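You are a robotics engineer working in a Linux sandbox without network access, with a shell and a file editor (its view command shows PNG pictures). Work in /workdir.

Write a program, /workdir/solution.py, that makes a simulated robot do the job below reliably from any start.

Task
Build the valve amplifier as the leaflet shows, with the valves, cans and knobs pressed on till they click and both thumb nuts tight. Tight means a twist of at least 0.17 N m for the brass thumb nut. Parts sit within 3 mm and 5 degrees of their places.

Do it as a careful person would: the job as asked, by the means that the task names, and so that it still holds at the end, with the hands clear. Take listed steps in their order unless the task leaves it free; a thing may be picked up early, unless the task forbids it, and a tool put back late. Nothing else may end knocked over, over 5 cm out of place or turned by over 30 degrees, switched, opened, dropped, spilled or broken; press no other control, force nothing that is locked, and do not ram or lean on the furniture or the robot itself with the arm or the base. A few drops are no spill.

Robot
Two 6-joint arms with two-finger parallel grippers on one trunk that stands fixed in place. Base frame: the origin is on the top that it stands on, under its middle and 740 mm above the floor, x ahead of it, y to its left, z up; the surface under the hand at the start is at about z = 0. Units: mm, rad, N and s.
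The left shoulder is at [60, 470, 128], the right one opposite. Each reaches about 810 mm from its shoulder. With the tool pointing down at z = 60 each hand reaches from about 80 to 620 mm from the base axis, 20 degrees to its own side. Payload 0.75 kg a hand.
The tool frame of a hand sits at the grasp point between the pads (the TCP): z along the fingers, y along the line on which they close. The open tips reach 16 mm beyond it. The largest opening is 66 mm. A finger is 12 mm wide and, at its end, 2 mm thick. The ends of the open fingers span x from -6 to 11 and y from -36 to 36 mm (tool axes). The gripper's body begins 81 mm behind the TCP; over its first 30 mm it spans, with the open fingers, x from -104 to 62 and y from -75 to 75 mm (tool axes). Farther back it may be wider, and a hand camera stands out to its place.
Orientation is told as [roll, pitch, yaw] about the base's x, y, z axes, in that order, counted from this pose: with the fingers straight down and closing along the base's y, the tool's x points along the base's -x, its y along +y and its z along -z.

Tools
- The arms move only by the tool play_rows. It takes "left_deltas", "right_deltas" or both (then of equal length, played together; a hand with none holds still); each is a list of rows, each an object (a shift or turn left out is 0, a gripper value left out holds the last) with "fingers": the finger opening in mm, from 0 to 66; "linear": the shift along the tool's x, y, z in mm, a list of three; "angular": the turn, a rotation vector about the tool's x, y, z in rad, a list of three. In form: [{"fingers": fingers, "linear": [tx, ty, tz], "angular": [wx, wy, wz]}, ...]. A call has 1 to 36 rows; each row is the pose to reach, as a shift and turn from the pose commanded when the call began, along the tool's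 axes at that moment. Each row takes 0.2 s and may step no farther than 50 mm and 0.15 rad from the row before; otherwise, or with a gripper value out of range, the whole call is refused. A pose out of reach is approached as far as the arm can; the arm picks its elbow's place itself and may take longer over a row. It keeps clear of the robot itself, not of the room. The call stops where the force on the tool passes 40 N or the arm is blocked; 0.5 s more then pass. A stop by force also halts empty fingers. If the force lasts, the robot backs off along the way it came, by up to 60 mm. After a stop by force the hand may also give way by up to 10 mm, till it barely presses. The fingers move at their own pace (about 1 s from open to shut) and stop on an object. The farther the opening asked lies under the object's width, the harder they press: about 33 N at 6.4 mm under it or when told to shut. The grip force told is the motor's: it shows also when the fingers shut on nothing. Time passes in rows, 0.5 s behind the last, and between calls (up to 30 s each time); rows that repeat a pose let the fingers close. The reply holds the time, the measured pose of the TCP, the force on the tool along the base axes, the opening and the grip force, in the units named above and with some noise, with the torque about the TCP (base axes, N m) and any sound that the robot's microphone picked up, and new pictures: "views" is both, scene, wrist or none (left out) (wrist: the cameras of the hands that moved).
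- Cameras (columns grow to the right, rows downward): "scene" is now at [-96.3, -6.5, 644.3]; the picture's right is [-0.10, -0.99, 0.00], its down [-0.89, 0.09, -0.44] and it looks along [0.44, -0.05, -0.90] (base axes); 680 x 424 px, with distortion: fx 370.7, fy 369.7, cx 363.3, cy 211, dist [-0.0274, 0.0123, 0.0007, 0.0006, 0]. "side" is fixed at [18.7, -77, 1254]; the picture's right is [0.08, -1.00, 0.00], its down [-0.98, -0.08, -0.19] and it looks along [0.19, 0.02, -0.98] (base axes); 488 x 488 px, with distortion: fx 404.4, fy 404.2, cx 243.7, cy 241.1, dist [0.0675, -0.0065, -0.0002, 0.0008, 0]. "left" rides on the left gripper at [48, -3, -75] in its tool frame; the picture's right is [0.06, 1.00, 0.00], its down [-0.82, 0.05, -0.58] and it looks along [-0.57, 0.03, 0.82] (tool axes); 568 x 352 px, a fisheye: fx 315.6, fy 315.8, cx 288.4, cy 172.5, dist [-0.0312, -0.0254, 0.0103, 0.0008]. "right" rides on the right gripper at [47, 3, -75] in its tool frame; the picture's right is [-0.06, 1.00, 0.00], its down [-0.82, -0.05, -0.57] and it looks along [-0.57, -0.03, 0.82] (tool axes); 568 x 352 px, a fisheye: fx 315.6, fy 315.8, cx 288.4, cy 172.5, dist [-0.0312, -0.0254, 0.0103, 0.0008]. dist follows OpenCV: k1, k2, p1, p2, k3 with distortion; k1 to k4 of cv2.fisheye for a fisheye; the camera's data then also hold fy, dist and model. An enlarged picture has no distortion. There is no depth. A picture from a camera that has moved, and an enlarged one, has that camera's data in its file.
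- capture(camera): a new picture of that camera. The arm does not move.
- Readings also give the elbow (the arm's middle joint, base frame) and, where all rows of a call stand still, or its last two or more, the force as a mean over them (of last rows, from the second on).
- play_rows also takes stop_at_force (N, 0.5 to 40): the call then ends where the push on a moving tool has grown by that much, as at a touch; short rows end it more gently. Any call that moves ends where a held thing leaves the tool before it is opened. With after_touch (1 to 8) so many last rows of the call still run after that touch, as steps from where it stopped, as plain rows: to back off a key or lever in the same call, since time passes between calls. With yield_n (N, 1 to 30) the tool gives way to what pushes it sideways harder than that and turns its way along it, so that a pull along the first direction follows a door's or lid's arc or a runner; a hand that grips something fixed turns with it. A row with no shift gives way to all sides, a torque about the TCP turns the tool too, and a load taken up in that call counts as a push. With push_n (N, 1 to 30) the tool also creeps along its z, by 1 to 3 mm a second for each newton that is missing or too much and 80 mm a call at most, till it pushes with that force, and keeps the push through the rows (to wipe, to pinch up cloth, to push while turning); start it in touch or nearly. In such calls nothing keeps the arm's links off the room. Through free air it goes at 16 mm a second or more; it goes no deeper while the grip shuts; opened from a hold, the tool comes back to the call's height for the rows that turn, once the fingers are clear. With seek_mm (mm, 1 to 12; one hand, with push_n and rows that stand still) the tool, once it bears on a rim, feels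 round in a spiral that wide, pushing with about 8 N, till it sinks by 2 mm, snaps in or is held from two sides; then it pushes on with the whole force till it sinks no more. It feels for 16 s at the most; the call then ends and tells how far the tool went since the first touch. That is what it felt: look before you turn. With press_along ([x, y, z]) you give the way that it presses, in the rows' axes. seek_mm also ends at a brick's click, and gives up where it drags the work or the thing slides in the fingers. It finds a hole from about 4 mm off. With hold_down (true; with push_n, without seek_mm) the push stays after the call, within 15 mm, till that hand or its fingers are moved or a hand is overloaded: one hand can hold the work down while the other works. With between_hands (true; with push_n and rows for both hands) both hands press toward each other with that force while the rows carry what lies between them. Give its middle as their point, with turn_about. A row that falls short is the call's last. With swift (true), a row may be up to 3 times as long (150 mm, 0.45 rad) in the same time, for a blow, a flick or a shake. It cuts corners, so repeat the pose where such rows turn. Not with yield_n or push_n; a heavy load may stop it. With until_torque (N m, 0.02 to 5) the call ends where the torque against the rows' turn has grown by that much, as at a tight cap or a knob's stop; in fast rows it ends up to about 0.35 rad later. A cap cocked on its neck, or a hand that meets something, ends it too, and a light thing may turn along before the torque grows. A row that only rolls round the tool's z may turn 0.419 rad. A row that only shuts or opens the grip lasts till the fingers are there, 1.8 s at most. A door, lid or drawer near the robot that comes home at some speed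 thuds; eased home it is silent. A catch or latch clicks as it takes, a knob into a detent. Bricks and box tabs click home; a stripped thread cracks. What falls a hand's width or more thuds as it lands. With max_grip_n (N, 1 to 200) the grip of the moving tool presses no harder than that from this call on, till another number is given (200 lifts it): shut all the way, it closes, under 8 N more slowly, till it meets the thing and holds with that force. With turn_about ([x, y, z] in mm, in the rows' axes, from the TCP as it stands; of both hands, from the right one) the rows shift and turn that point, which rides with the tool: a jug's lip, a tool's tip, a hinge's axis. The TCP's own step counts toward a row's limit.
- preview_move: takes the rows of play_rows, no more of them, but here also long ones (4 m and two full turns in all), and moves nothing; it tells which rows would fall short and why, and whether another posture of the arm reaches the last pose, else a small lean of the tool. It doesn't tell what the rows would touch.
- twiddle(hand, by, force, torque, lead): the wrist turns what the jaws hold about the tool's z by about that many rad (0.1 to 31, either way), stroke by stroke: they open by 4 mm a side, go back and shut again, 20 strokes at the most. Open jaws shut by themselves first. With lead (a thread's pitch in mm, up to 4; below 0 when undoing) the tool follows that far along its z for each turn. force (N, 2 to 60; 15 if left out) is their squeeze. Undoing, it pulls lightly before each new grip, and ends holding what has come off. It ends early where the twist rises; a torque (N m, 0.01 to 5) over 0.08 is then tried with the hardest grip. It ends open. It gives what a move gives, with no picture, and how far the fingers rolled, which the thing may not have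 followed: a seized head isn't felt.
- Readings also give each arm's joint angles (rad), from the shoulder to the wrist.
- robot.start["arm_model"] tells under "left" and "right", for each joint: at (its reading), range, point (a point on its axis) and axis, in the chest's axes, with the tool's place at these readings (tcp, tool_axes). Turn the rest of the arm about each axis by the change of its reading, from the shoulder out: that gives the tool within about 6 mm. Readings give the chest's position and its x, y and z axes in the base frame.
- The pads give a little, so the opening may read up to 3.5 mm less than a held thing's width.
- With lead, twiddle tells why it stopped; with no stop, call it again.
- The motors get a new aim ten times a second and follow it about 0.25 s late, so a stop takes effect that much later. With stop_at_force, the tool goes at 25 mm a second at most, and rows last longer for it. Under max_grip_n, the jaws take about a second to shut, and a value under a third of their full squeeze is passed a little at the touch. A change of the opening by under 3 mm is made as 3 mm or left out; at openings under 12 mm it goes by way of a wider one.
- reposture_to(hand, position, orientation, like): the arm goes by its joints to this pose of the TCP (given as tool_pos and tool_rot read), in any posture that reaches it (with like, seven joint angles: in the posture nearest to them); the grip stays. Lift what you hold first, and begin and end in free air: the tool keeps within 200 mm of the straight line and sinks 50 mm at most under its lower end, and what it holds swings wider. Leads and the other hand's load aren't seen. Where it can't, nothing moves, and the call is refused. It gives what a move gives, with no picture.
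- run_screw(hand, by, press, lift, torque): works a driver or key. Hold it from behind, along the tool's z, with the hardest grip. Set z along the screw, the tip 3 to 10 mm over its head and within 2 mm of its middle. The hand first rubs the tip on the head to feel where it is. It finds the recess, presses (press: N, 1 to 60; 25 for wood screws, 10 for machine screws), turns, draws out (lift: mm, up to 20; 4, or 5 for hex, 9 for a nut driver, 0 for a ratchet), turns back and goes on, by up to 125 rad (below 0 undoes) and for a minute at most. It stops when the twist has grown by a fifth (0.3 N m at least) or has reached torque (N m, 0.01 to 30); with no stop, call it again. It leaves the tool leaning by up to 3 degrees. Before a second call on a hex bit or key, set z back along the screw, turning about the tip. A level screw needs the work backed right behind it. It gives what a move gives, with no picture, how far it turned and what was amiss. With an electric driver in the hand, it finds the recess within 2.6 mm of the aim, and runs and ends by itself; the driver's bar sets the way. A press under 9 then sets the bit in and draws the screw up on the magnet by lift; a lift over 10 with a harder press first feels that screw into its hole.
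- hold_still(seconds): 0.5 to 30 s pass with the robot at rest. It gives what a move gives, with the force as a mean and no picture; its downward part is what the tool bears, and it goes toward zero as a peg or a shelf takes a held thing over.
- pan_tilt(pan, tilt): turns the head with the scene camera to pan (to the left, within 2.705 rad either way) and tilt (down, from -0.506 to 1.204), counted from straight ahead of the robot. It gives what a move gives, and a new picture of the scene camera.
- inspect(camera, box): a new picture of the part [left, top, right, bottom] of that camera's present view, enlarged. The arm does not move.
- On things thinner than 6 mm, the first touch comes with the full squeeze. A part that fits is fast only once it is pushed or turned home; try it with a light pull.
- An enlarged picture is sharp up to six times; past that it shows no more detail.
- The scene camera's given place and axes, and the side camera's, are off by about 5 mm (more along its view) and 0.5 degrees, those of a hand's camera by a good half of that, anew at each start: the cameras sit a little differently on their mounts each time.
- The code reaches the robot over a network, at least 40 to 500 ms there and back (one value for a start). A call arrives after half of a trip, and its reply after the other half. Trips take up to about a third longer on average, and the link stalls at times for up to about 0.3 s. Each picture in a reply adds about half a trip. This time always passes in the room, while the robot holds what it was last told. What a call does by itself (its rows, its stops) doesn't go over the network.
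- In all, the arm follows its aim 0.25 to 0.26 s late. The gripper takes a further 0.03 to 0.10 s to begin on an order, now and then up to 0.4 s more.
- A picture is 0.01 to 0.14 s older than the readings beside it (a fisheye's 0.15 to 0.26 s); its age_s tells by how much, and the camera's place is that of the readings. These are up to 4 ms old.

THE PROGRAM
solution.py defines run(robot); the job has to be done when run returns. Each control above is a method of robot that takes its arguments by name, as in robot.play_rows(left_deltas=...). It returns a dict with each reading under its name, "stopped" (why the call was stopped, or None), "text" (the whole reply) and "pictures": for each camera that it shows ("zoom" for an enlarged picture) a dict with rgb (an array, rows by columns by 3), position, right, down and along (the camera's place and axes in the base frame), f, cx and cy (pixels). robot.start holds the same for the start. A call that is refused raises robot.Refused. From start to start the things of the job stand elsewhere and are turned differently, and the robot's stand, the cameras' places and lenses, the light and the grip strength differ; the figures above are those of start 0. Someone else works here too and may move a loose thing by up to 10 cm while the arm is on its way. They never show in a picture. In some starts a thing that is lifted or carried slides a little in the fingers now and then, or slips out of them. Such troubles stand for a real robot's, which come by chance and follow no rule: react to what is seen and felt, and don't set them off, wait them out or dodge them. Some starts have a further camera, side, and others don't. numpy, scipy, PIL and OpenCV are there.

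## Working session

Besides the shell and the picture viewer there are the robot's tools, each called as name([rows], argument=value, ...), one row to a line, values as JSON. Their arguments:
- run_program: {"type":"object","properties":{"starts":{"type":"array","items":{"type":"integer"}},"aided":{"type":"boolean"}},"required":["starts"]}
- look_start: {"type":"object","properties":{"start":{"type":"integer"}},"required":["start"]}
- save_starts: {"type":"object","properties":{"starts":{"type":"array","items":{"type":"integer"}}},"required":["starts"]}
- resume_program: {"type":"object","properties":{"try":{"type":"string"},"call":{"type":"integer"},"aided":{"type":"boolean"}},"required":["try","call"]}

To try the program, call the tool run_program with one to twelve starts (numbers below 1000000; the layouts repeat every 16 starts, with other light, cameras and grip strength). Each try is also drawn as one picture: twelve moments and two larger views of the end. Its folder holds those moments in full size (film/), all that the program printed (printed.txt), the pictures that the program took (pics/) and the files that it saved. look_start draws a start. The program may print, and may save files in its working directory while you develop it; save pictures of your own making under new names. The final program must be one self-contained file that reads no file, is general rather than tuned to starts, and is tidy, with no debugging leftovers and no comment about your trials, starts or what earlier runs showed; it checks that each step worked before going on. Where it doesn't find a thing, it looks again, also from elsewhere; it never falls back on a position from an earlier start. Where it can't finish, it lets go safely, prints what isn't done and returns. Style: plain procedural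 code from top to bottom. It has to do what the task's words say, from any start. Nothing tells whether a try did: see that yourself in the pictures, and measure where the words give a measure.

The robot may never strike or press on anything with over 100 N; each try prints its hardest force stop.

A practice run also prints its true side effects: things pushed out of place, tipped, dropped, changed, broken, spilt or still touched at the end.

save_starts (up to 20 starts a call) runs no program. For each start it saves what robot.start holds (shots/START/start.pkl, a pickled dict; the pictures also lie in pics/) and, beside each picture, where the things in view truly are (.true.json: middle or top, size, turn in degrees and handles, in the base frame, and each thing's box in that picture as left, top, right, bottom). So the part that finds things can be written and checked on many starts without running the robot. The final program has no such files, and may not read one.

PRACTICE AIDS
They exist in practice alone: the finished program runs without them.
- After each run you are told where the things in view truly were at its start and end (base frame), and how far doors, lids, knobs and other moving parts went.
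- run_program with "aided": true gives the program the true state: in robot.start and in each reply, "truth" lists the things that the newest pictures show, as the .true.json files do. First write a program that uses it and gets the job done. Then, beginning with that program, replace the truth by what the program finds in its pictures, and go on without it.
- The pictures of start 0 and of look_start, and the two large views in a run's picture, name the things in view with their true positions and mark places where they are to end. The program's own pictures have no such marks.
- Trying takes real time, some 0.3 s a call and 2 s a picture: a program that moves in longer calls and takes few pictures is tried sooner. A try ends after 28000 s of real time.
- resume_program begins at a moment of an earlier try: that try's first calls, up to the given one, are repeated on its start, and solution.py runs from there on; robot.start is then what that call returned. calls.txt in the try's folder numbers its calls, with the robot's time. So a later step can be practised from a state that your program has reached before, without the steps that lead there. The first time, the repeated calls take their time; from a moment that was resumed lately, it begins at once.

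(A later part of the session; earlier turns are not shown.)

```bash
cd /workdir && for s in 121 73 105 41 118 54 102; do echo "#### $s"; grep "=====\|LEAFLET\|TROUBLE\|grip \|nudge\|CRASH\|set down\|held\|examined" runs/044_start$s/log.txt | grep -v PRINT | cut -c1-135; done | grep -v "held.*xx"
```

```text
#### 121
[63 93s] ===== output transformer [ 642.87 -370.1    25.  ]
[69 135s] examined output transformer 0.58 124.64 14 [ 643.8  -371.64   24.81] [ 0.93 -1.53 -0.19] [0. 0. 1.]
[71 135s]   grip right to move it 25.90 lean 0.79 0.78 room 4.96 4.96 15.03 cost 26.69 reach 0.11 466.20
[83 158s] set down right [ 135. -105.   25.] [0. 0. 1.] [-0.  0.  1.] 49.54 [ 0.71 -0.   -0.71] 16
[90 179s] held right [0.64 0.55] [-0.91  0.13  1.84  0.   -0.04  0.  ] [0.6, 0.6, 0.6, 0.6, 0.59]
[100 198s] examined output transformer 0.60 122.57 14 [ 260.09 -397.86   25.37] [ 0.41 -0.92  0.37] [-0.01  0.    1.  ]
[102 198s]   grip right to fit it 42.00 lean 0.00 0.01 room 31.57 30.00 30.00 cost 0.00 reach 0.46 222.92
[116 226s] held right [0.72 0.62] [-0.55  0.89  0.28  0.    0.01 -0.  ] [0.67, 0.67, 0.67, 0.67, 0.67]
[124 234s] set down right [ 135. -185.   25.] [0. 0. 1.] [0. 0. 1.] 49.72 [ 0.01  0.   -1.  ] 8
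[131 246s] held right [0.69 0.3 ] [ 0.18 -0.03 -0.42  0.    0.    0.  ] [0.5, 0.5, 0.49, 0.49, 0.5]
#### 73
[63 87s] ===== output transformer [ 660.36 -369.23   25.  ]
[69 129s] examined output transformer 0.45 83.29 14 [ 661.07 -370.3    24.85] [ 0.71 -1.07 -0.15] [-0.01 -0.    1.  ]
[71 129s]   grip right to move it 25.90 lean 0.79 0.80 room 4.23 4.23 14.58 cost 26.78 reach 0.10 463.50
[84 155s] set down right [145. -95.  25.] [0. 0. 1.] [0. 0. 1.] 55.64 [ 0.5   0.5  -0.71] 16
[92 177s] held right [0.3  0.63] [ 2.54 -1.24  0.52 -0.01  0.02  0.01] [0.4, 0.39, 0.38, 0.39, 0.37]
[101 193s] examined output transformer 0.56 119.91 14 [145.98 -94.28  25.53] [0.98 0.72 0.53] [-0.01 -0.01  1.  ]
[103 193s]   grip right to fit it 42.00 lean 0.00 0.01 room 21.44 21.44 24.60 cost 0.00 reach 0.69 383.23
[118 223s] held right [0.41 0.26] [-0.03  1.63  0.85 -0.01 -0.   -0.  ] [0.33, 0.33, 0.33, 0.33, 0.31]
[126 231s] set down right [145. -95.  25.] [0. 0. 1.] [ 0. -0.  1.] 58.33 [ 0. -0. -1.] 8
[133 243s] held right [0.13 0.57] [-5.12 -0.89 -3.07  0.    0.29 -0.  ] [0.3, 0.3, 0.28, 0.18, 0.18]
#### 105
[63 96s] ===== output transformer [ 656.98 -371.68   25.  ]
[69 142s] examined output transformer 0.60 133.35 14 [ 657.08 -372.98   24.09] [ 0.1  -1.3  -0.91] [-0.  0.  1.]
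[71 142s]   grip right to move it 25.90 lean 0.79 0.79 room 7.29 7.29 17.27 cost 26.71 reach 0.11 466.83
[84 171s] set down right [ 140. -145.   25.] [0. 0. 1.] [-0. -0.  1.] 54.92 [ 0.5   0.5  -0.71] 16
[88 192s] TROUBLE the output transformer slipped out of the right hand 
[108 239s] examined output transformer 0.64 145.42 14 [ 273.08 -399.95   24.94] [-0.84 -0.07 -0.06] [-0.    0.01  1.  ]
[114 254s] examined output transformer 0.53 106.67 14 [ 139.11 -140.37   25.89] [-0.51 -0.01  0.89] [0. 0. 1.]
[120 266s] examined output transformer 0.60 132.47 14 [ 273.29 -399.81   25.42] [0.21 0.13 0.47] [-0.01  0.    1.  ]
[122 266s]   grip right to fit it 42.00 lean 0.00 0.01 room 21.26 21.26 30.00 cost 0.00 reach 0.47 224.37
[134 292s] held right [0.52 0.68] [-0.16 -2.56  4.38 -0.    0.03 -0.  ] [0.6, 0.59, 0.6, 0.6, 0.6]
[137 295s] held right [0.51 0.37] [-0.28  0.95 -0.71  0.    0.    0.  ] [0.44, 0.43, 0.44, 0.42, 0.4]
[143 300s] set down right [ 310. -370.   25.] [0. 0. 1.] [-0.  0.  1.] 49.75 [ 0.02 -0.03 -1.  ] 8
[149 314s] held right [0.54 0.39] [ 1.14 -0.23 -0.21 -0.01 -0.01  0.01] [0.47, 0.47, 0.47, 0.47, 0.47]
#### 41
[63 96s] ===== output transformer [ 659.03 -369.09   25.  ]
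[69 140s] examined output transformer 0.63 142.11 14 [ 660.54 -369.29   24.68] [ 1.51 -0.2  -0.32] [0. 0. 1.]
[71 140s]   grip right to move it 38.24 lean 0.79 0.78 room 6.63 6.63 14.26 cost 30.19 reach 0.13 471.29
[86 169s] set down right [145. -95.  25.] [0. 0. 1.] [0. 0. 1.] 53.78 [ 0.5   0.5  -0.71] 16
[94 196s] held right [0.54 0.62] [0.4  0.65 0.93 0.   0.01 0.01] [0.58, 0.58, 0.58, 0.58, 0.58]
[103 213s] examined output transformer 0.59 130.67 14 [ 276.7  -397.29   25.92] [ 0.63 -0.09  0.92] [-0.   -0.01  1.  ]
[105 213s]   grip right to fit it 42.00 lean 0.00 0.01 room 32.38 28.11 30.00 cost 0.00 reach 0.46 223.59
[118 242s] held right [0.69 0.66] [-0.28  0.55  0.89 -0.    0.01  0.01] [0.68, 0.68, 0.68, 0.68, 0.68]
[125 249s] set down right [ 145. -185.   25.] [0. 0. 1.] [0. 0. 1.] 55.42 [-0.  0. -1.] 8
[130 258s] held right [0.73 0.36] [ 0.42 -0.02 -0.29  0.    0.    0.  ] [0.54, 0.55, 0.54, 0.55, 0.55]
#### 118
[63 106s] ===== thumb nut [ 557.3  -424.66    7.  ]
[69 154s] examined thumb nut 0.65 70.00 3 [ 556.68 -423.8     8.72] [-0.63  0.86  1.72] [-0.    0.01  1.  ]
[71 154s]   grip right to fit it 19.00 lean 0.00 0.02 room -1.25 -1.25 16.69 cost 0.00 reach 0.55 497.74
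[84 189s] held right [0.48 0.48] [-0.1   0.94  0.61  0.   -0.02 -0.  ] [0.48, 0.48, 0.48, 0.48, 0.48]
[92 199s] set down right [165. -30.   7.] [0. 0. 1.] [-0. -0.  1.] 61.45 [-0.02  0.   -1.  ] 8
[99 215s] held right [0.47 0.  ] [ 1.38 -0.22 -0.07  0.    0.    0.  ] [0.23, 0.2, 0.2, 0.2, 0.23]
[102 222s] ===== thumb nut [ 615.54 -420.57    7.  ]
[108 237s] examined thumb nut 0.65 70.05 3 [ 614.54 -419.71    9.04] [-1.    0.85  2.04] [-0.    0.01  1.  ]
[110 237s]   grip right to move it 19.78 lean 0.63 0.61 room 14.22 14.22 18.62 cost 28.43 reach 0.37 534.87
[124 263s] set down right [ 145. -125.    7.] [0. 0. 1.] [0. 0. 1.] 60.83 [ 0.   -0.59 -0.81] 14
[125 278s] TROUBLE the thumb nut slipped out of the right hand 
[145 330s] examined thumb nut 0.54 53.74 3 [ 149.22 -114.05    6.51] [ 0.35 -0.3  -0.49] [-0. -0.  1.]
[151 342s] examined thumb nut 0.56 55.86 3 [162.99 -30.22   7.08] [ 0.1  -0.16  0.08] [ 0.   -0.01  1.  ]
[157 355s] examined thumb nut 0.57 57.85 3 [163.03 -30.27   6.83] [ 0.04 -0.05 -0.24] [ 0. -0.  1.]
[159 355s]   grip right to fit it 19.00 lean 0.00 0.00 room 12.02 12.02 25.16 cost 0.00 reach 0.34 458.79
[174 382s] held right [0.44 0.53] [-0.84 -0.31  2.63 -0.   -0.03  0.  ] [0.49, 0.49, 0.49, 0.49, 0.49]
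[181 389s] set down right [160.  10.   7.] [0. 0. 1.] [-0. -0.  1.] 61.39 [-0.03 -0.   -1.  ] 8
[188 404s] held right [0.6 0. ] [-0.33  0.71  2.4   0.    0.14 -0.  ] [0.3, 0.29, 0.25, 0.25, 0.3]
#### 54
[63 101s] ===== thumb nut [ 561.8  -421.53    7.  ]
[69 147s] examined thumb nut 0.62 66.31 3 [ 559.82 -421.47    7.6 ] [-1.98  0.06  0.6 ] [-0.01  0.    1.  ]
[71 147s]   grip right to fit it 19.00 lean 0.00 0.01 room 2.06 2.06 17.45 cost 0.00 reach 0.56 496.81
[86 185s] held right [0.54 0.66] [ 0.23 -1.05 -0.15  0.   -0.    0.  ] [0.6, 0.6, 0.6, 0.6, 0.59]
[94 194s] set down right [135. -85.   7.] [0. 0. 1.] [-0.  0.  1.] 61.57 [-0.  0. -1.] 8
[101 209s] held right [0.51 0.  ] [-0.81  0.5   0.19 -0.    0.02  0.  ] [0.25, 0.25, 0.25, 0.25, 0.25]
[104 216s] ===== thumb nut [ 620.07 -417.55    7.  ]
[111 231s] examined thumb nut 0.63 67.64 3 [ 617.89 -417.66    8.43] [-2.18 -0.11  1.44] [-0.01  0.01  1.  ]
[113 231s]   grip right to move it 19.78 lean 0.63 0.62 room 12.12 12.12 18.55 cost 28.49 reach 0.43 517.30
[128 257s] set down right [ 150. -215.    7.] [0. 0. 1.] [-0.  0.  1.] 60.72 [-0.01 -0.59 -0.81] 14
[136 280s] held right [0.66 0.  ] [-1.43  2.32  0.77  0.   -0.01 -0.  ] [0.33, 0.32, 0.33, 0.34, 0.33]
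[145 296s] examined thumb nut 0.54 53.41 3 [135.16 -84.93   7.38] [0.16 0.07 0.38] [-0. -0.  1.]
[147 296s]   grip right to fit it 19.00 lean 0.00 0.00 room 13.21 13.21 30.00 cost 0.00 reach 0.62 395.42
[160 318s] held right [0.53 0.68] [-0.58 -0.44 -0.2  -0.   -0.02  0.  ] [0.6, 0.6, 0.6, 0.6, 0.6]
[165 322s] set down right [145. -70.   7.] [0. 0. 1.] [-0. -0.  1.] 61.56 [-0.02  0.   -1.  ] 8
[169 331s] held right [0.49 0.  ] [-1.11  1.01  0.42 -0.    0.03  0.  ] [0.24, 0.22, 0.24, 0.17, 0.24]
#### 102
[63 100s] ===== thumb nut [ 557.9 -408.6    7. ]
[69 148s] examined thumb nut 0.63 67.17 3 [ 556.97 -407.71    7.99] [-0.93  0.9   0.99] [-0.01 -0.    1.  ]
[71 148s]   grip right to fit it 19.00 lean 0.00 0.01 room 0.55 0.55 17.06 cost 0.00 reach 0.56 495.55
[83 180s] held right [0.51 0.62] [ 0.12  1.27 -0.03 -0.    0.    0.  ] [0.56, 0.56, 0.56, 0.55, 0.56]
[88 184s] set down right [ 155. -140.    7.] [0. 0. 1.] [-0. -0.  1.] 47.30 [ 0.  0. -1.] 8
[93 196s] held right [0.44 0.21] [ 0.72  0.17  0.4  -0.    0.01  0.  ] [0.32, 0.32, 0.29, 0.28, 0.26]
[96 203s] ===== thumb nut [ 616.08 -404.26    7.  ]
[103 218s] examined thumb nut 0.60 63.01 3 [ 614.51 -403.35    8.55] [-1.57  0.91  1.55] [-0.  0.  1.]
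[105 218s]   grip right to move it 19.78 lean 0.63 0.63 room 11.76 11.76 17.07 cost 28.51 reach 0.43 517.63
[118 240s] set down right [ 155. -210.    7.] [0. 0. 1.] [-0.  0.  1.] 60.71 [-0.   -0.59 -0.81] 14
[126 264s] held right [0.65 0.  ] [-1.15  1.46 -0.36 -0.    0.01  0.  ] [0.32, 0.32, 0.32, 0.31, 0.32]
[135 281s] examined thumb nut 0.58 59.29 3 [ 152.87 -138.5     7.02] [-2.13  1.5   0.02] [-0.01 -0.01  1.  ]
[137 281s]   grip right to fit it 19.00 lean 0.00 0.01 room 26.05 26.05 27.20 cost 0.00 reach 0.52 335.39
[149 301s] held right [0.5  0.62] [ 0.11  0.88  0.66  0.   -0.03  0.  ] [0.56, 0.56, 0.56, 0.56, 0.56]
[156 308s] set down right [ 140. -150.    7.] [0. 0. 1.] [-0.  0.  1.] 61.55 [-0.03  0.01 -1.  ] 8
[162 322s] held right [0.44 0.28] [ 0.18  0.29  0.28 -0.    0.03  0.  ] [0.36, 0.32, 0.35, 0.19, 0.36]
```

```bash
cd /workdir; ls; cat build.py; wc -l src/*.py; cat src/90_run.py
```

```text
__pycache__
amp.py
amp_before.py
amp_old.py
ba.py
build.py
c1.py
c2.py
c3.py
c4.py
ch.py
data
dev.py
dv.py
e1.py
e2.py
e3.py
e4.py
e5.py
e6.py
ed.py
ends.py
ends2.py
exp.py
f1.py
f2.py
f3.py
f4.py
f5.py
final_v9.py
g1.py
g2.py
g3.py
g4.py
g5.py
g6.py
g7.py
g8.py
g9.py
lay.py
lc.sh
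lc2.py
lf.py
lg.sh
lg2.py
lg3.py
lt.py
mk.py
mkres.py
mont.py
mos.py
old
p1.py
p2.py
pano.py
pans.py
pics
rep.sh
runs
sh.py
shots
solution.py
src
src_v10
src_v4
src_v8
src_v9
st.py
start0
t1.py
t10.py
t11.py
t12.py
t13.py
t14.py
t15.py
t2.py
t3.py
t4.py
t5.py
t6.py
t7.py
t8.py
t9.py
v
vis.py
wide.py
import glob,sys,re
text=''.join(open(f).read() for f in sorted(glob.glob('/workdir/src/*.py')))
open('/workdir/amp.py','w').write(text)
if 'final' in sys.argv:
    open('/workdir/solution.py','w').write(''.join(l for l in text.splitlines(True) if not l.rstrip().endswith('# dev')).rstrip()+'\n')
    31 src/10_head.py
    83 src/20_geometry.py
   219 src/30_arm.py
    92 src/40_camera.py
   130 src/44_shapes.py
   155 src/46_fit.py
   203 src/48_world.py
   187 src/50_calibrate.py
   353 src/55_find.py
   470 src/60_pick.py
   207 src/70_seat.py
    90 src/90_run.py
  2220 total
# ---------------------------------------------------------------- the job

def wake(robot):
    """Start from the robot's own figures; the calibration improves on them."""
    vars(S).clear()
    S.robot, S.now, S.arms = robot, robot.start, {}
    S.chassis, S.leaflet, S.loose, S.fitted, S.tried_grips, S.mistaken = None, None, [], [], [], []
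    S.attempts = S.clicks = 0
    for hand in (LEFT, RIGHT):
        mount = inverse(read_pose(hand)) @ given_pose(robot.start["pictures"][hand])
        S.arms[hand] = Record(lag=USUAL_LAG, given_mount=mount, mount_readings=[mount], held=None)
        set_errors(hand, 0 * ERROR_SIZES)
        lose_aim(hand)


def back_off():
    """Draw the empty hands back from whatever went wrong, and park them."""
    for hand in (RIGHT, LEFT):
        if not S.arms[hand].held and abs(S.arms[hand].goal - PARKED).max() > 0.01:
            let_go(hand)
            park(hand)


def keep_trying(action, tries):
    """Carry out an action; after each trouble, back off and try again. Tells whether it worked."""
    for attempt in range(tries):
        try:
            S.retrying = attempt > 0
            if S.retrying:
                back_off()
            action()
            return True
        except Exception as trouble:
            print(f"Trouble: {trouble}")
            note("TROUBLE", trouble, "" if isinstance(trouble, Trouble) else "CRASH " + traceback.format_exc()[-900:]); snap(f"t{S.attempts}")  # dev
            S.attempts += 1
            if isinstance(trouble, Hopeless):
                break
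    return False


def get_ready():
    for hand in (LEFT, RIGHT):
        park(hand)
    calibrate()
    survey()


def is_fast(kind):
    return S.clicks > 0 if clicks_home(kind) else S.tight or kind is not NUT


def next_step():
    """Fit the leaflet's next part, and see that it sits as it should."""
    kind, seat = STEPS[len(S.fitted)]
    if not S.retrying:
        S.lost_at, S.clicks, S.tight, S.tried_in_seat = (S.chassis @ seat)[:3, 3], 0, False, False
    elif not holder():
        find_again(kind)
    if holder() or S.tried_in_seat or not in_seat(kind, seat, slack(kind)):
        S.tried_in_seat = False
        put_in(fetch(kind, seat), kind, seat)
    part = in_seat(kind, seat, slack(kind))
    if part and not is_fast(kind):
        S.tried_in_seat = kind is not NUT
        make_fast(part, seat)
    part = in_seat(kind, seat, 4 if kind is KNOB else 3)
    if not part or not is_fast(kind):
        S.tight = False
        raise Trouble(f"the {kind.name} does not sit fast in its place")
    forget(part)
    S.fitted.append((kind, seat))


def clear_hands():
    back_off()
    if holder():
        set_down(holder(), None)
    back_off()


def run(robot):
    wake(robot)
    going = keep_trying(get_ready, 3)
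    while going and len(S.fitted) < len(STEPS):
        note("=====", len(S.fitted), STEPS[len(S.fitted)][0].name); snap(f"s{len(S.fitted)}")  # dev
        going = keep_trying(next_step, 10)
    keep_trying(clear_hands, 4)
    if len(S.fitted) < len(STEPS):
        print("Not fitted: " + ", ".join(kind.name for kind, _ in STEPS[len(S.fitted):]) + ".")
```

```bash
cd /workdir; cat src/10_head.py src/20_geometry.py src/30_arm.py src/40_camera.py
```

```text
"""Builds the valve amplifier with two soft arms.

The cameras and both arms are first calibrated against the dots on the chassis. Then each part
is found, picked, measured in the hand, put in its place and checked, in the leaflet's order.

Lengths are in mm and angles in rad. A pose is a 4 x 4 matrix. A part's own frame has its origin
in the middle of its lower end and z pointing up along it.
"""
import contextlib
import itertools
from types import SimpleNamespace as Record

import cv2
import numpy as np
from scipy import ndimage
from scipy.optimize import least_squares
from scipy.spatial import cKDTree
from scipy.spatial.transform import Rotation

# All that the program has found out so far; run() fills it.
S = Record()


class Trouble(Exception):
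    """An attempt that did not work; the text says why."""


class Hopeless(Trouble):
    """A trouble that trying again will not mend."""


# ---------------------------------------------------------------- geometry

X, Y, Z = range(3)


def shift(x=0.0, y=0.0, z=0.0):
    offset = np.stack(np.broadcast_arrays(x, y, z), -1)
    pose = np.tile(np.eye(4), offset.shape[:-1] + (1, 1))
    pose[..., :3, 3] = offset
    return pose


def turn(axis, angle):
    i, j = (axis + 1) % 3, (axis + 2) % 3
    pose = np.tile(np.eye(4), np.shape(angle) + (1, 1))
    pose[..., i, i] = pose[..., j, j] = np.cos(angle)
    pose[..., j, i] = np.sin(angle)
    pose[..., i, j] = -np.sin(angle)
    return pose


def frame(axes, origin):
    pose = np.eye(4)
    pose[:3, :3], pose[:3, 3] = axes, origin
    return pose


def from_vector(v):
    """The pose for a shift (first three numbers) and a rotation vector (last three)."""
    return frame(cv2.Rodrigues(np.array(v[3:], float))[0], v[:3])


def to_vector(pose):
    return np.concatenate([pose[..., :3, 3], Rotation.from_matrix(pose[..., :3, :3]).as_rotvec()], -1)


def inverse(pose):
    return np.linalg.inv(pose)


def apply(pose, points):
    """Points given in the frame of a pose (or of several), in the outer frame."""
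    points = np.asarray(points, float)
    origin = pose[..., :3, 3] if points.ndim == 1 else pose[..., None, :3, 3]
    return points @ np.swapaxes(pose[..., :3, :3], -1, -2) + origin


def length(v):
    return np.sqrt(np.einsum("...i,...i", v, v))


def unit(v):
    return v / np.maximum(length(v), 1e-9)[..., None]


def wrap(angle):
    return (angle + np.pi) % (2 * np.pi) - np.pi


def heading(v):
    return np.arctan2(v[..., 1], v[..., 0])


def circle(radius, z, angles):
    return np.stack(np.broadcast_arrays(radius * np.cos(angles), radius * np.sin(angles), z), -1)


def around(count):
    return np.arange(count) * 2 * np.pi / count


def grid(low, high, step, z=0.0):
    steps = np.broadcast_to(step, 2)
    x, y = np.meshgrid(*(np.arange(a, b + 1e-6, s) for a, b, s in zip(low, high, steps)), indexing="ij")
    return np.stack([x, y, np.full(x.shape, float(z))], -1)


def between(a, b, shares):
    """Poses on the straight way from a to b."""
    step = to_vector(inverse(a) @ b)
    return np.array([a @ from_vector(step * share) for share in shares])


# ---------------------------------------------------------------- the arms

LEFT, RIGHT = "left", "right"
SHOULDER = {LEFT: (60, 470, 128), RIGHT: (60, -470, 128)}
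UPPER_ARM, CRANK, FOREARM, WRIST_TO_TCP = 305.94, 0.1974, 300.0, 199.8
LOWEST = np.array([-2.6, -1.5, 0.42, -2.3, 0.3, -2.98])  # clear of the stops and of singular postures
HIGHEST = np.array([2.6, 1.17, 2.95, 2.3, 2.14, 2.98])
PARKED = np.array([0.0, -0.6, 1.85, 0.0, 1.85, 0.0])
DOWN = turn(Y, np.pi)
# Friction leaves each joint short of its aim. It lags by USUAL_LAG when it goes the way of the
# sign of DEAD_BAND, as it does on the way down, and by DEAD_BAND less when it goes the other way.
DEAD_BAND = np.array([0.007, 0.028, 0.013, 0.01, -0.01, 0.008])
USUAL_LAG = np.array([0.0035, -0.002, 0.001, 0.005, -0.005, 0.004])
RUN_UP = np.array([0.008, 0.022, 0.012, 0.01, -0.01, 0.008])
STIFFNESS = np.array([135, 280, 390, 65, 105, 5]) * 1000.0  # N mm for each rad of lag


def links(hand, q):
    """The frames of the elbow, the wrist and the tool for these joint angles."""
    elbow = shift(*SHOULDER[hand]) @ turn(Z, q[..., 0]) @ turn(Y, q[..., 1] + CRANK) @ shift(z=UPPER_ARM)
    wrist = elbow @ turn(Y, q[..., 2] - CRANK) @ shift(z=FOREARM)
    tool = wrist @ turn(Z, q[..., 3]) @ turn(Y, q[..., 4]) @ turn(Z, q[..., 5]) @ shift(z=WRIST_TO_TCP)
    return elbow, wrist, tool


def solve_joints(hand, pose):
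    """Joint angles for a tool pose, elbow up; NaN where it is too far."""
    centre = pose[..., :3, 3] - WRIST_TO_TCP * pose[..., :3, 2] - SHOULDER[hand]
    far = length(centre)
    with np.errstate(invalid="ignore"):
        bend = np.arccos((far ** 2 - UPPER_ARM ** 2 - FOREARM ** 2) / (2 * UPPER_ARM * FOREARM))
    lean = np.arccos(centre[..., 2] / far) - np.arctan2(FOREARM * np.sin(bend), UPPER_ARM + FOREARM * np.cos(bend))
    rest = turn(Y, -lean - bend) @ turn(Z, -heading(centre)) @ pose
    return np.stack([heading(centre), lean - CRANK, bend + CRANK, np.arctan2(rest[..., 1, 2], rest[..., 0, 2]),
                     np.arccos(np.clip(rest[..., 2, 2], -1, 1)), np.arctan2(rest[..., 2, 1], -rest[..., 2, 0])], -1)


def tool_pose(hand, motors):
    """Where the tool truly is at these motor readings."""
    arm = S.arms[hand]
    return arm.base @ links(hand, motors + arm.offsets)[2]


def motors_for(hand, pose):
    arm = S.arms[hand]
    return wrap(solve_joints(hand, inverse(arm.base) @ pose) - arm.offsets)


def joint_room(motors):
    """How far the nearest joint is from its limit; below zero where the pose is out of reach."""
    return np.nan_to_num(np.minimum(motors - LOWEST, HIGHEST - motors).min(-1), nan=-1.0)


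def stretch(hand, motors):
    """How far the wrist is from the shoulder's upright axis; close to it the arm's place is badly known."""
    return length(links(hand, motors)[1][..., :2, 3] - SHOULDER[hand][:2])


def other_than(hand):
    return RIGHT if hand == LEFT else LEFT


def read_pose(hand):
    axes = Rotation.from_euler("xyz", S.now[hand + "_tool_rot"]).as_matrix()
    return frame(axes @ DOWN[:3, :3], S.now[hand + "_tool_pos"])


def motors_now(hand):
    return solve_joints(hand, read_pose(hand))


def tool_now(hand):
    return tool_pose(hand, motors_now(hand))


def opening(hand):
    return S.now[hand + "_gripper_width"]


def act(name, **arguments):
    """One call to the robot; keeps its readings."""
    try:
        reply = getattr(S.robot, name)(**arguments)
    except S.robot.Refused as refusal:
        raise Trouble(f"the robot refused a call: {refusal}") from None
    if "left_tool_pos" in reply:
        S.now = reply
    heard = [line for line in reply["text"].splitlines() if line.startswith("heard")]
    S.clicks += any("snap" in line or "click" in line for line in heard)
    return reply


def rows_to(hand, aims):
    return [{"linear": v[:3].tolist(), "angular": v[3:].tolist()} for v in to_vector(inverse(S.arms[hand].aim) @ aims)]


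def play(hand, aims, fingers=None, **options):
    """One call of rows; aims are poses as the motors read them. Tells whether all were played."""
    arm, rows = S.arms[hand], rows_to(hand, aims)
    if fingers is not None:
        rows[0]["fingers"] = float(fingers)
    reply = act("play_rows", **{hand + "_deltas": rows}, **options)
    arm.aim = aims[-1]
    played = not reply["stopped"] and "out of reach" not in reply["text"]
    if not played or "push_n" in options:
        lose_aim(hand)
    if arm.held and "left the tool" in str(reply["stopped"]):
        lose_hold(hand)
    return played


def lose_hold(hand):
    held, S.arms[hand].held = S.arms[hand].held, None
    S.lost_at = (tool_now(hand) @ held.pose)[:3, 3]
    raise Trouble(f"the {held.kind.name} slipped out of the {hand} hand")


def lose_aim(hand):
    """After a stop or a push the commanded pose is only known to be near the measured one."""
    arm = S.arms[hand]
    arm.goal, arm.backwards, arm.aim_known = motors_now(hand), np.zeros(6), False
    arm.aim = links(hand, arm.goal + arm.lag)[2]


def reset_aim(hand):
    """In free air, command a known pose again, one at which friction holds the arm where it is.

    Where the robot refuses, the estimate has to do for the next move."""
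    arm = S.arms[hand]
    if not arm.aim_known:
        lose_aim(hand)
        aim = links(hand, arm.goal + arm.lag - DEAD_BAND / 2)[2]
        angles = Rotation.from_matrix((aim @ DOWN)[:3, :3]).as_euler("xyz")
        with contextlib.suppress(Trouble):
            act("reposture_to", hand=hand, position=aim[:3, 3].tolist(), orientation=angles.tolist(),
                like=list(S.now[hand + "_joint angles"]))
            arm.aim, arm.backwards, arm.aim_known = aim, np.full(6, 0.5), True


def follow(hand, waypoints, step=45.0, **options):
    """Go by the joints through these motor angles, about `step` mm a row, making up for friction."""
    arm = S.arms[hand]
    aims, last = [], solve_joints(hand, arm.aim)
    for goal in waypoints:
        arm.backwards = np.where(abs(goal - arm.goal) > 2e-4, (goal - arm.goal) * DEAD_BAND < 0, arm.backwards)
        ends = np.array([arm.goal, goal]) + arm.lag - DEAD_BAND * arm.backwards
        fine = links(hand, np.linspace(*ends, 13))[2]
        moves = to_vector(inverse(fine[:-1]) @ fine[1:])
        pace = step
        if arm.held and arm.held.kind is TRANSFORMER:  # at full stretch the shoulder lifts this load only slowly
            pace = min(step, np.interp(stretch(hand, ends).max(), (490, 560), (30, 7)))
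        count = int(12 * max(length(moves[:, :3]).max() / pace, length(moves[:, 3:]).max() / 0.135)) + 1
        rows = np.linspace(*ends, count + 1)[1:]
        jump = to_vector(inverse(links(hand, last)[2]) @ links(hand, rows[0])[2])
        if length(jump[:3]) > 49 or length(jump[3:]) > 0.145:
            aims.append((last + rows[0]) / 2)
        aims += list(rows)
        arm.goal, last = goal, rows[-1]
    poses = links(hand, np.array(aims))[2]
    return all(play(hand, poses[first:first + 36], **options) for first in range(0, len(poses), 36))


def set_fingers(hand, width, **options):
    return play(hand, S.arms[hand].aim[None], fingers=width, **options)


def tool_goal(hand):
    return tool_pose(hand, S.arms[hand].goal)


def slide(hand, end, step=12.0, **options):
    """Move the tool in a straight line to a pose."""
    way = to_vector(inverse(tool_goal(hand)) @ end)
    count = int(max(length(way[:3]) / step, length(way[3:]) / 0.1)) + 1
    motors = motors_for(hand, between(tool_goal(hand), end, np.linspace(0, 1, count + 1)[1:]))
    if joint_room(motors).min() < -0.12:
        raise Trouble("a straight move is out of reach")
    return follow(hand, [*motors, motors[-1]], **options)


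def off_by(hand, pose):
    return length(tool_now(hand)[:3, 3] - pose[:3, 3])


def learn_lag(hand):
    """Make up for most of a clear miss, and for less of a small one, which may be chance."""
    arm = S.arms[hand]
    share = np.interp(off_by(hand, tool_goal(hand)), (1, 3), (0.45, 0.85))
    arm.lag = np.clip(arm.lag + share * (arm.goal - motors_now(hand)), USUAL_LAG - 0.05, USUAL_LAG + 0.05)


def settle(hand, pose, within=0.8, run_up=RUN_UP):
    """Bring the tool exactly to a pose in free air, learning how far each joint lags."""
    goal = motors_for(hand, pose)
    if joint_room(goal) < -0.1:
        raise Trouble("the place is out of reach")
    reset_aim(hand)
    for _ in range(4):
        arrived = follow(hand, goal - np.outer((1, 1, 0.5, 0.15, 0, 0), run_up))
        if not arrived or length(S.now[hand + "_contact_force"]) > 22:
            raise Trouble("the hand met something on its way")
        note("   settle", hand, tool_now(hand)[:3, 3] - pose[:3, 3], 1000 * (goal - motors_now(hand)))  # dev
        learn_lag(hand)
        if off_by(hand, pose) < within:
            break


def reach_in(hand, pose):
    """Slide the open fingers on to a pose, stopping at a touch. Tells whether they got there."""
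    for _ in range(3):
        free = slide(hand, pose, stop_at_force=12)
        miss = to_vector(inverse(pose) @ tool_now(hand))[:3]
        note("reached", miss, free)  # dev
        if not free or length(miss) < 3:
            break
        learn_lag(hand)
    return miss[2] > -4.5


# ---------------------------------------------------------------- cameras

SCENE = "scene"
WORK_AREA = [(-50, -400, 0), (-50, 380, 0), (720, -600, 60), (720, 420, 60), (150, -560, 60), (150, 420, 60)]


def given_pose(picture):
    u, _, v = np.linalg.svd(np.column_stack([picture["right"], picture["down"], picture["along"]]))
    return frame(u @ v, picture["position"])


def camera_pose(camera, given=None):
    """The true pose of a camera: now, or when it was said to be at `given`."""
    if camera == SCENE:
        return S.scene_pose
    arm = S.arms[camera]
    motors = motors_now(camera) if given is None else solve_joints(camera, given @ inverse(arm.given_mount))
    return tool_pose(camera, motors) @ arm.mount


def raw_pixels(camera, rays):
    """Where rays in a camera's frame fall in its plain, distorted picture."""
    lens = S.robot.start["pictures"][camera]
    off_axis = np.maximum(length(rays[:, :2]), 1e-9)
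    angle = np.arctan2(off_axis, rays[:, 2])
    radius = angle if lens.get("model") == "fisheye" else np.tan(np.minimum(angle, 1.05))
    radius = radius * (1 + lens["dist"][0] * radius ** 2 + lens["dist"][1] * radius ** 4)
    return rays[:, :2] * (lens["f"] * radius / off_axis)[:, None] + (lens["cx"], lens["cy"])


def box_round(camera, points):
    """The part of a camera's picture that holds these points."""
    pixels = raw_pixels(camera, apply(inverse(camera_pose(camera)), points))
    size = S.robot.start["pictures"][camera]["rgb"].shape[1::-1]
    return np.clip(pixels.min(0), 0, size), np.clip(pixels.max(0), 0, size)


def enlarge(camera, low, high):
    if (high - low).min() < 8:
        raise Trouble(f"the place is out of the {camera} camera's view")
    box = [int(v) for v in (*np.floor(low), *np.ceil(high))]
    picture = act("inspect", camera=camera, box=box)["pictures"]["zoom"]
    given = given_pose(picture)
    return Record(camera=camera, rgb=picture["rgb"], f=picture["f"], centre=np.array([picture["cx"], picture["cy"]]),
                  given=given, pose=camera_pose(camera, given), hidden_by=hand_hulls(camera))


def look(camera, points):
    """An enlarged picture that shows these points."""
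    return enlarge(camera, *box_round(camera, np.asarray(points, float)))


def panorama(points, tiles=3, f=1000.0):
    """One sharp picture from the scene camera, put together from enlarged ones."""
    low, high = box_round(SCENE, np.asarray(points, float))
    size = (high - low) / tiles
    parts = [enlarge(SCENE, np.maximum(low + size * cell - 2, low), np.minimum(low + size * np.add(cell, 1) + 2, high))
             for cell in np.ndindex(tiles, tiles)]
    corners = np.array([(np.array([(0, 0), p.rgb.shape[1::-1]]) - p.centre) * f / p.f for p in parts]).reshape(-1, 2)
    centre = -np.floor(corners.min(0))
    width, height = np.ceil(corners.max(0) + centre).astype(int)
    rgb = np.zeros((height, width, 3), np.uint8)
    for part in parts:
        scale = f / part.f
        matrix = np.column_stack([scale * np.eye(2), centre - scale * part.centre])
        warped = cv2.warpAffine(part.rgb, matrix, (width, height))
        shown = cv2.warpAffine(np.uint8(part.rgb.any(-1)), matrix, (width, height), flags=cv2.INTER_NEAREST)
        inside = cv2.erode(shown, np.ones((3, 3))) > 0
        rgb[inside] = warped[inside]
    return Record(camera=SCENE, rgb=rgb, f=f, centre=centre, pose=S.scene_pose, hidden_by=[])


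def project(view, points, pose=None):
    local = apply(inverse(view.pose if pose is None else pose), points)
    return view.f * local[..., :2] / np.maximum(local[..., 2:], 1.0) + view.centre


def on_level(view, pixels, z):
    """The points at height z that these pixels show."""
    flat = (np.asarray(pixels, float) - view.centre) / view.f
    rays = np.concatenate([flat, np.ones_like(flat[..., :1])], -1) @ view.pose[:3, :3].T
    return view.pose[:3, 3] + rays * ((z - view.pose[2, 3]) / np.minimum(rays[..., 2:], -1e-3))


def pixels_per_mm(view, point):
    return view.f / max(apply(inverse(view.pose), point)[2], 1.0)


def cube(centre, half):
    return np.asarray(centre, float) + np.multiply(half, 2 * np.array(list(np.ndindex(2, 2, 2))) - 1)
```

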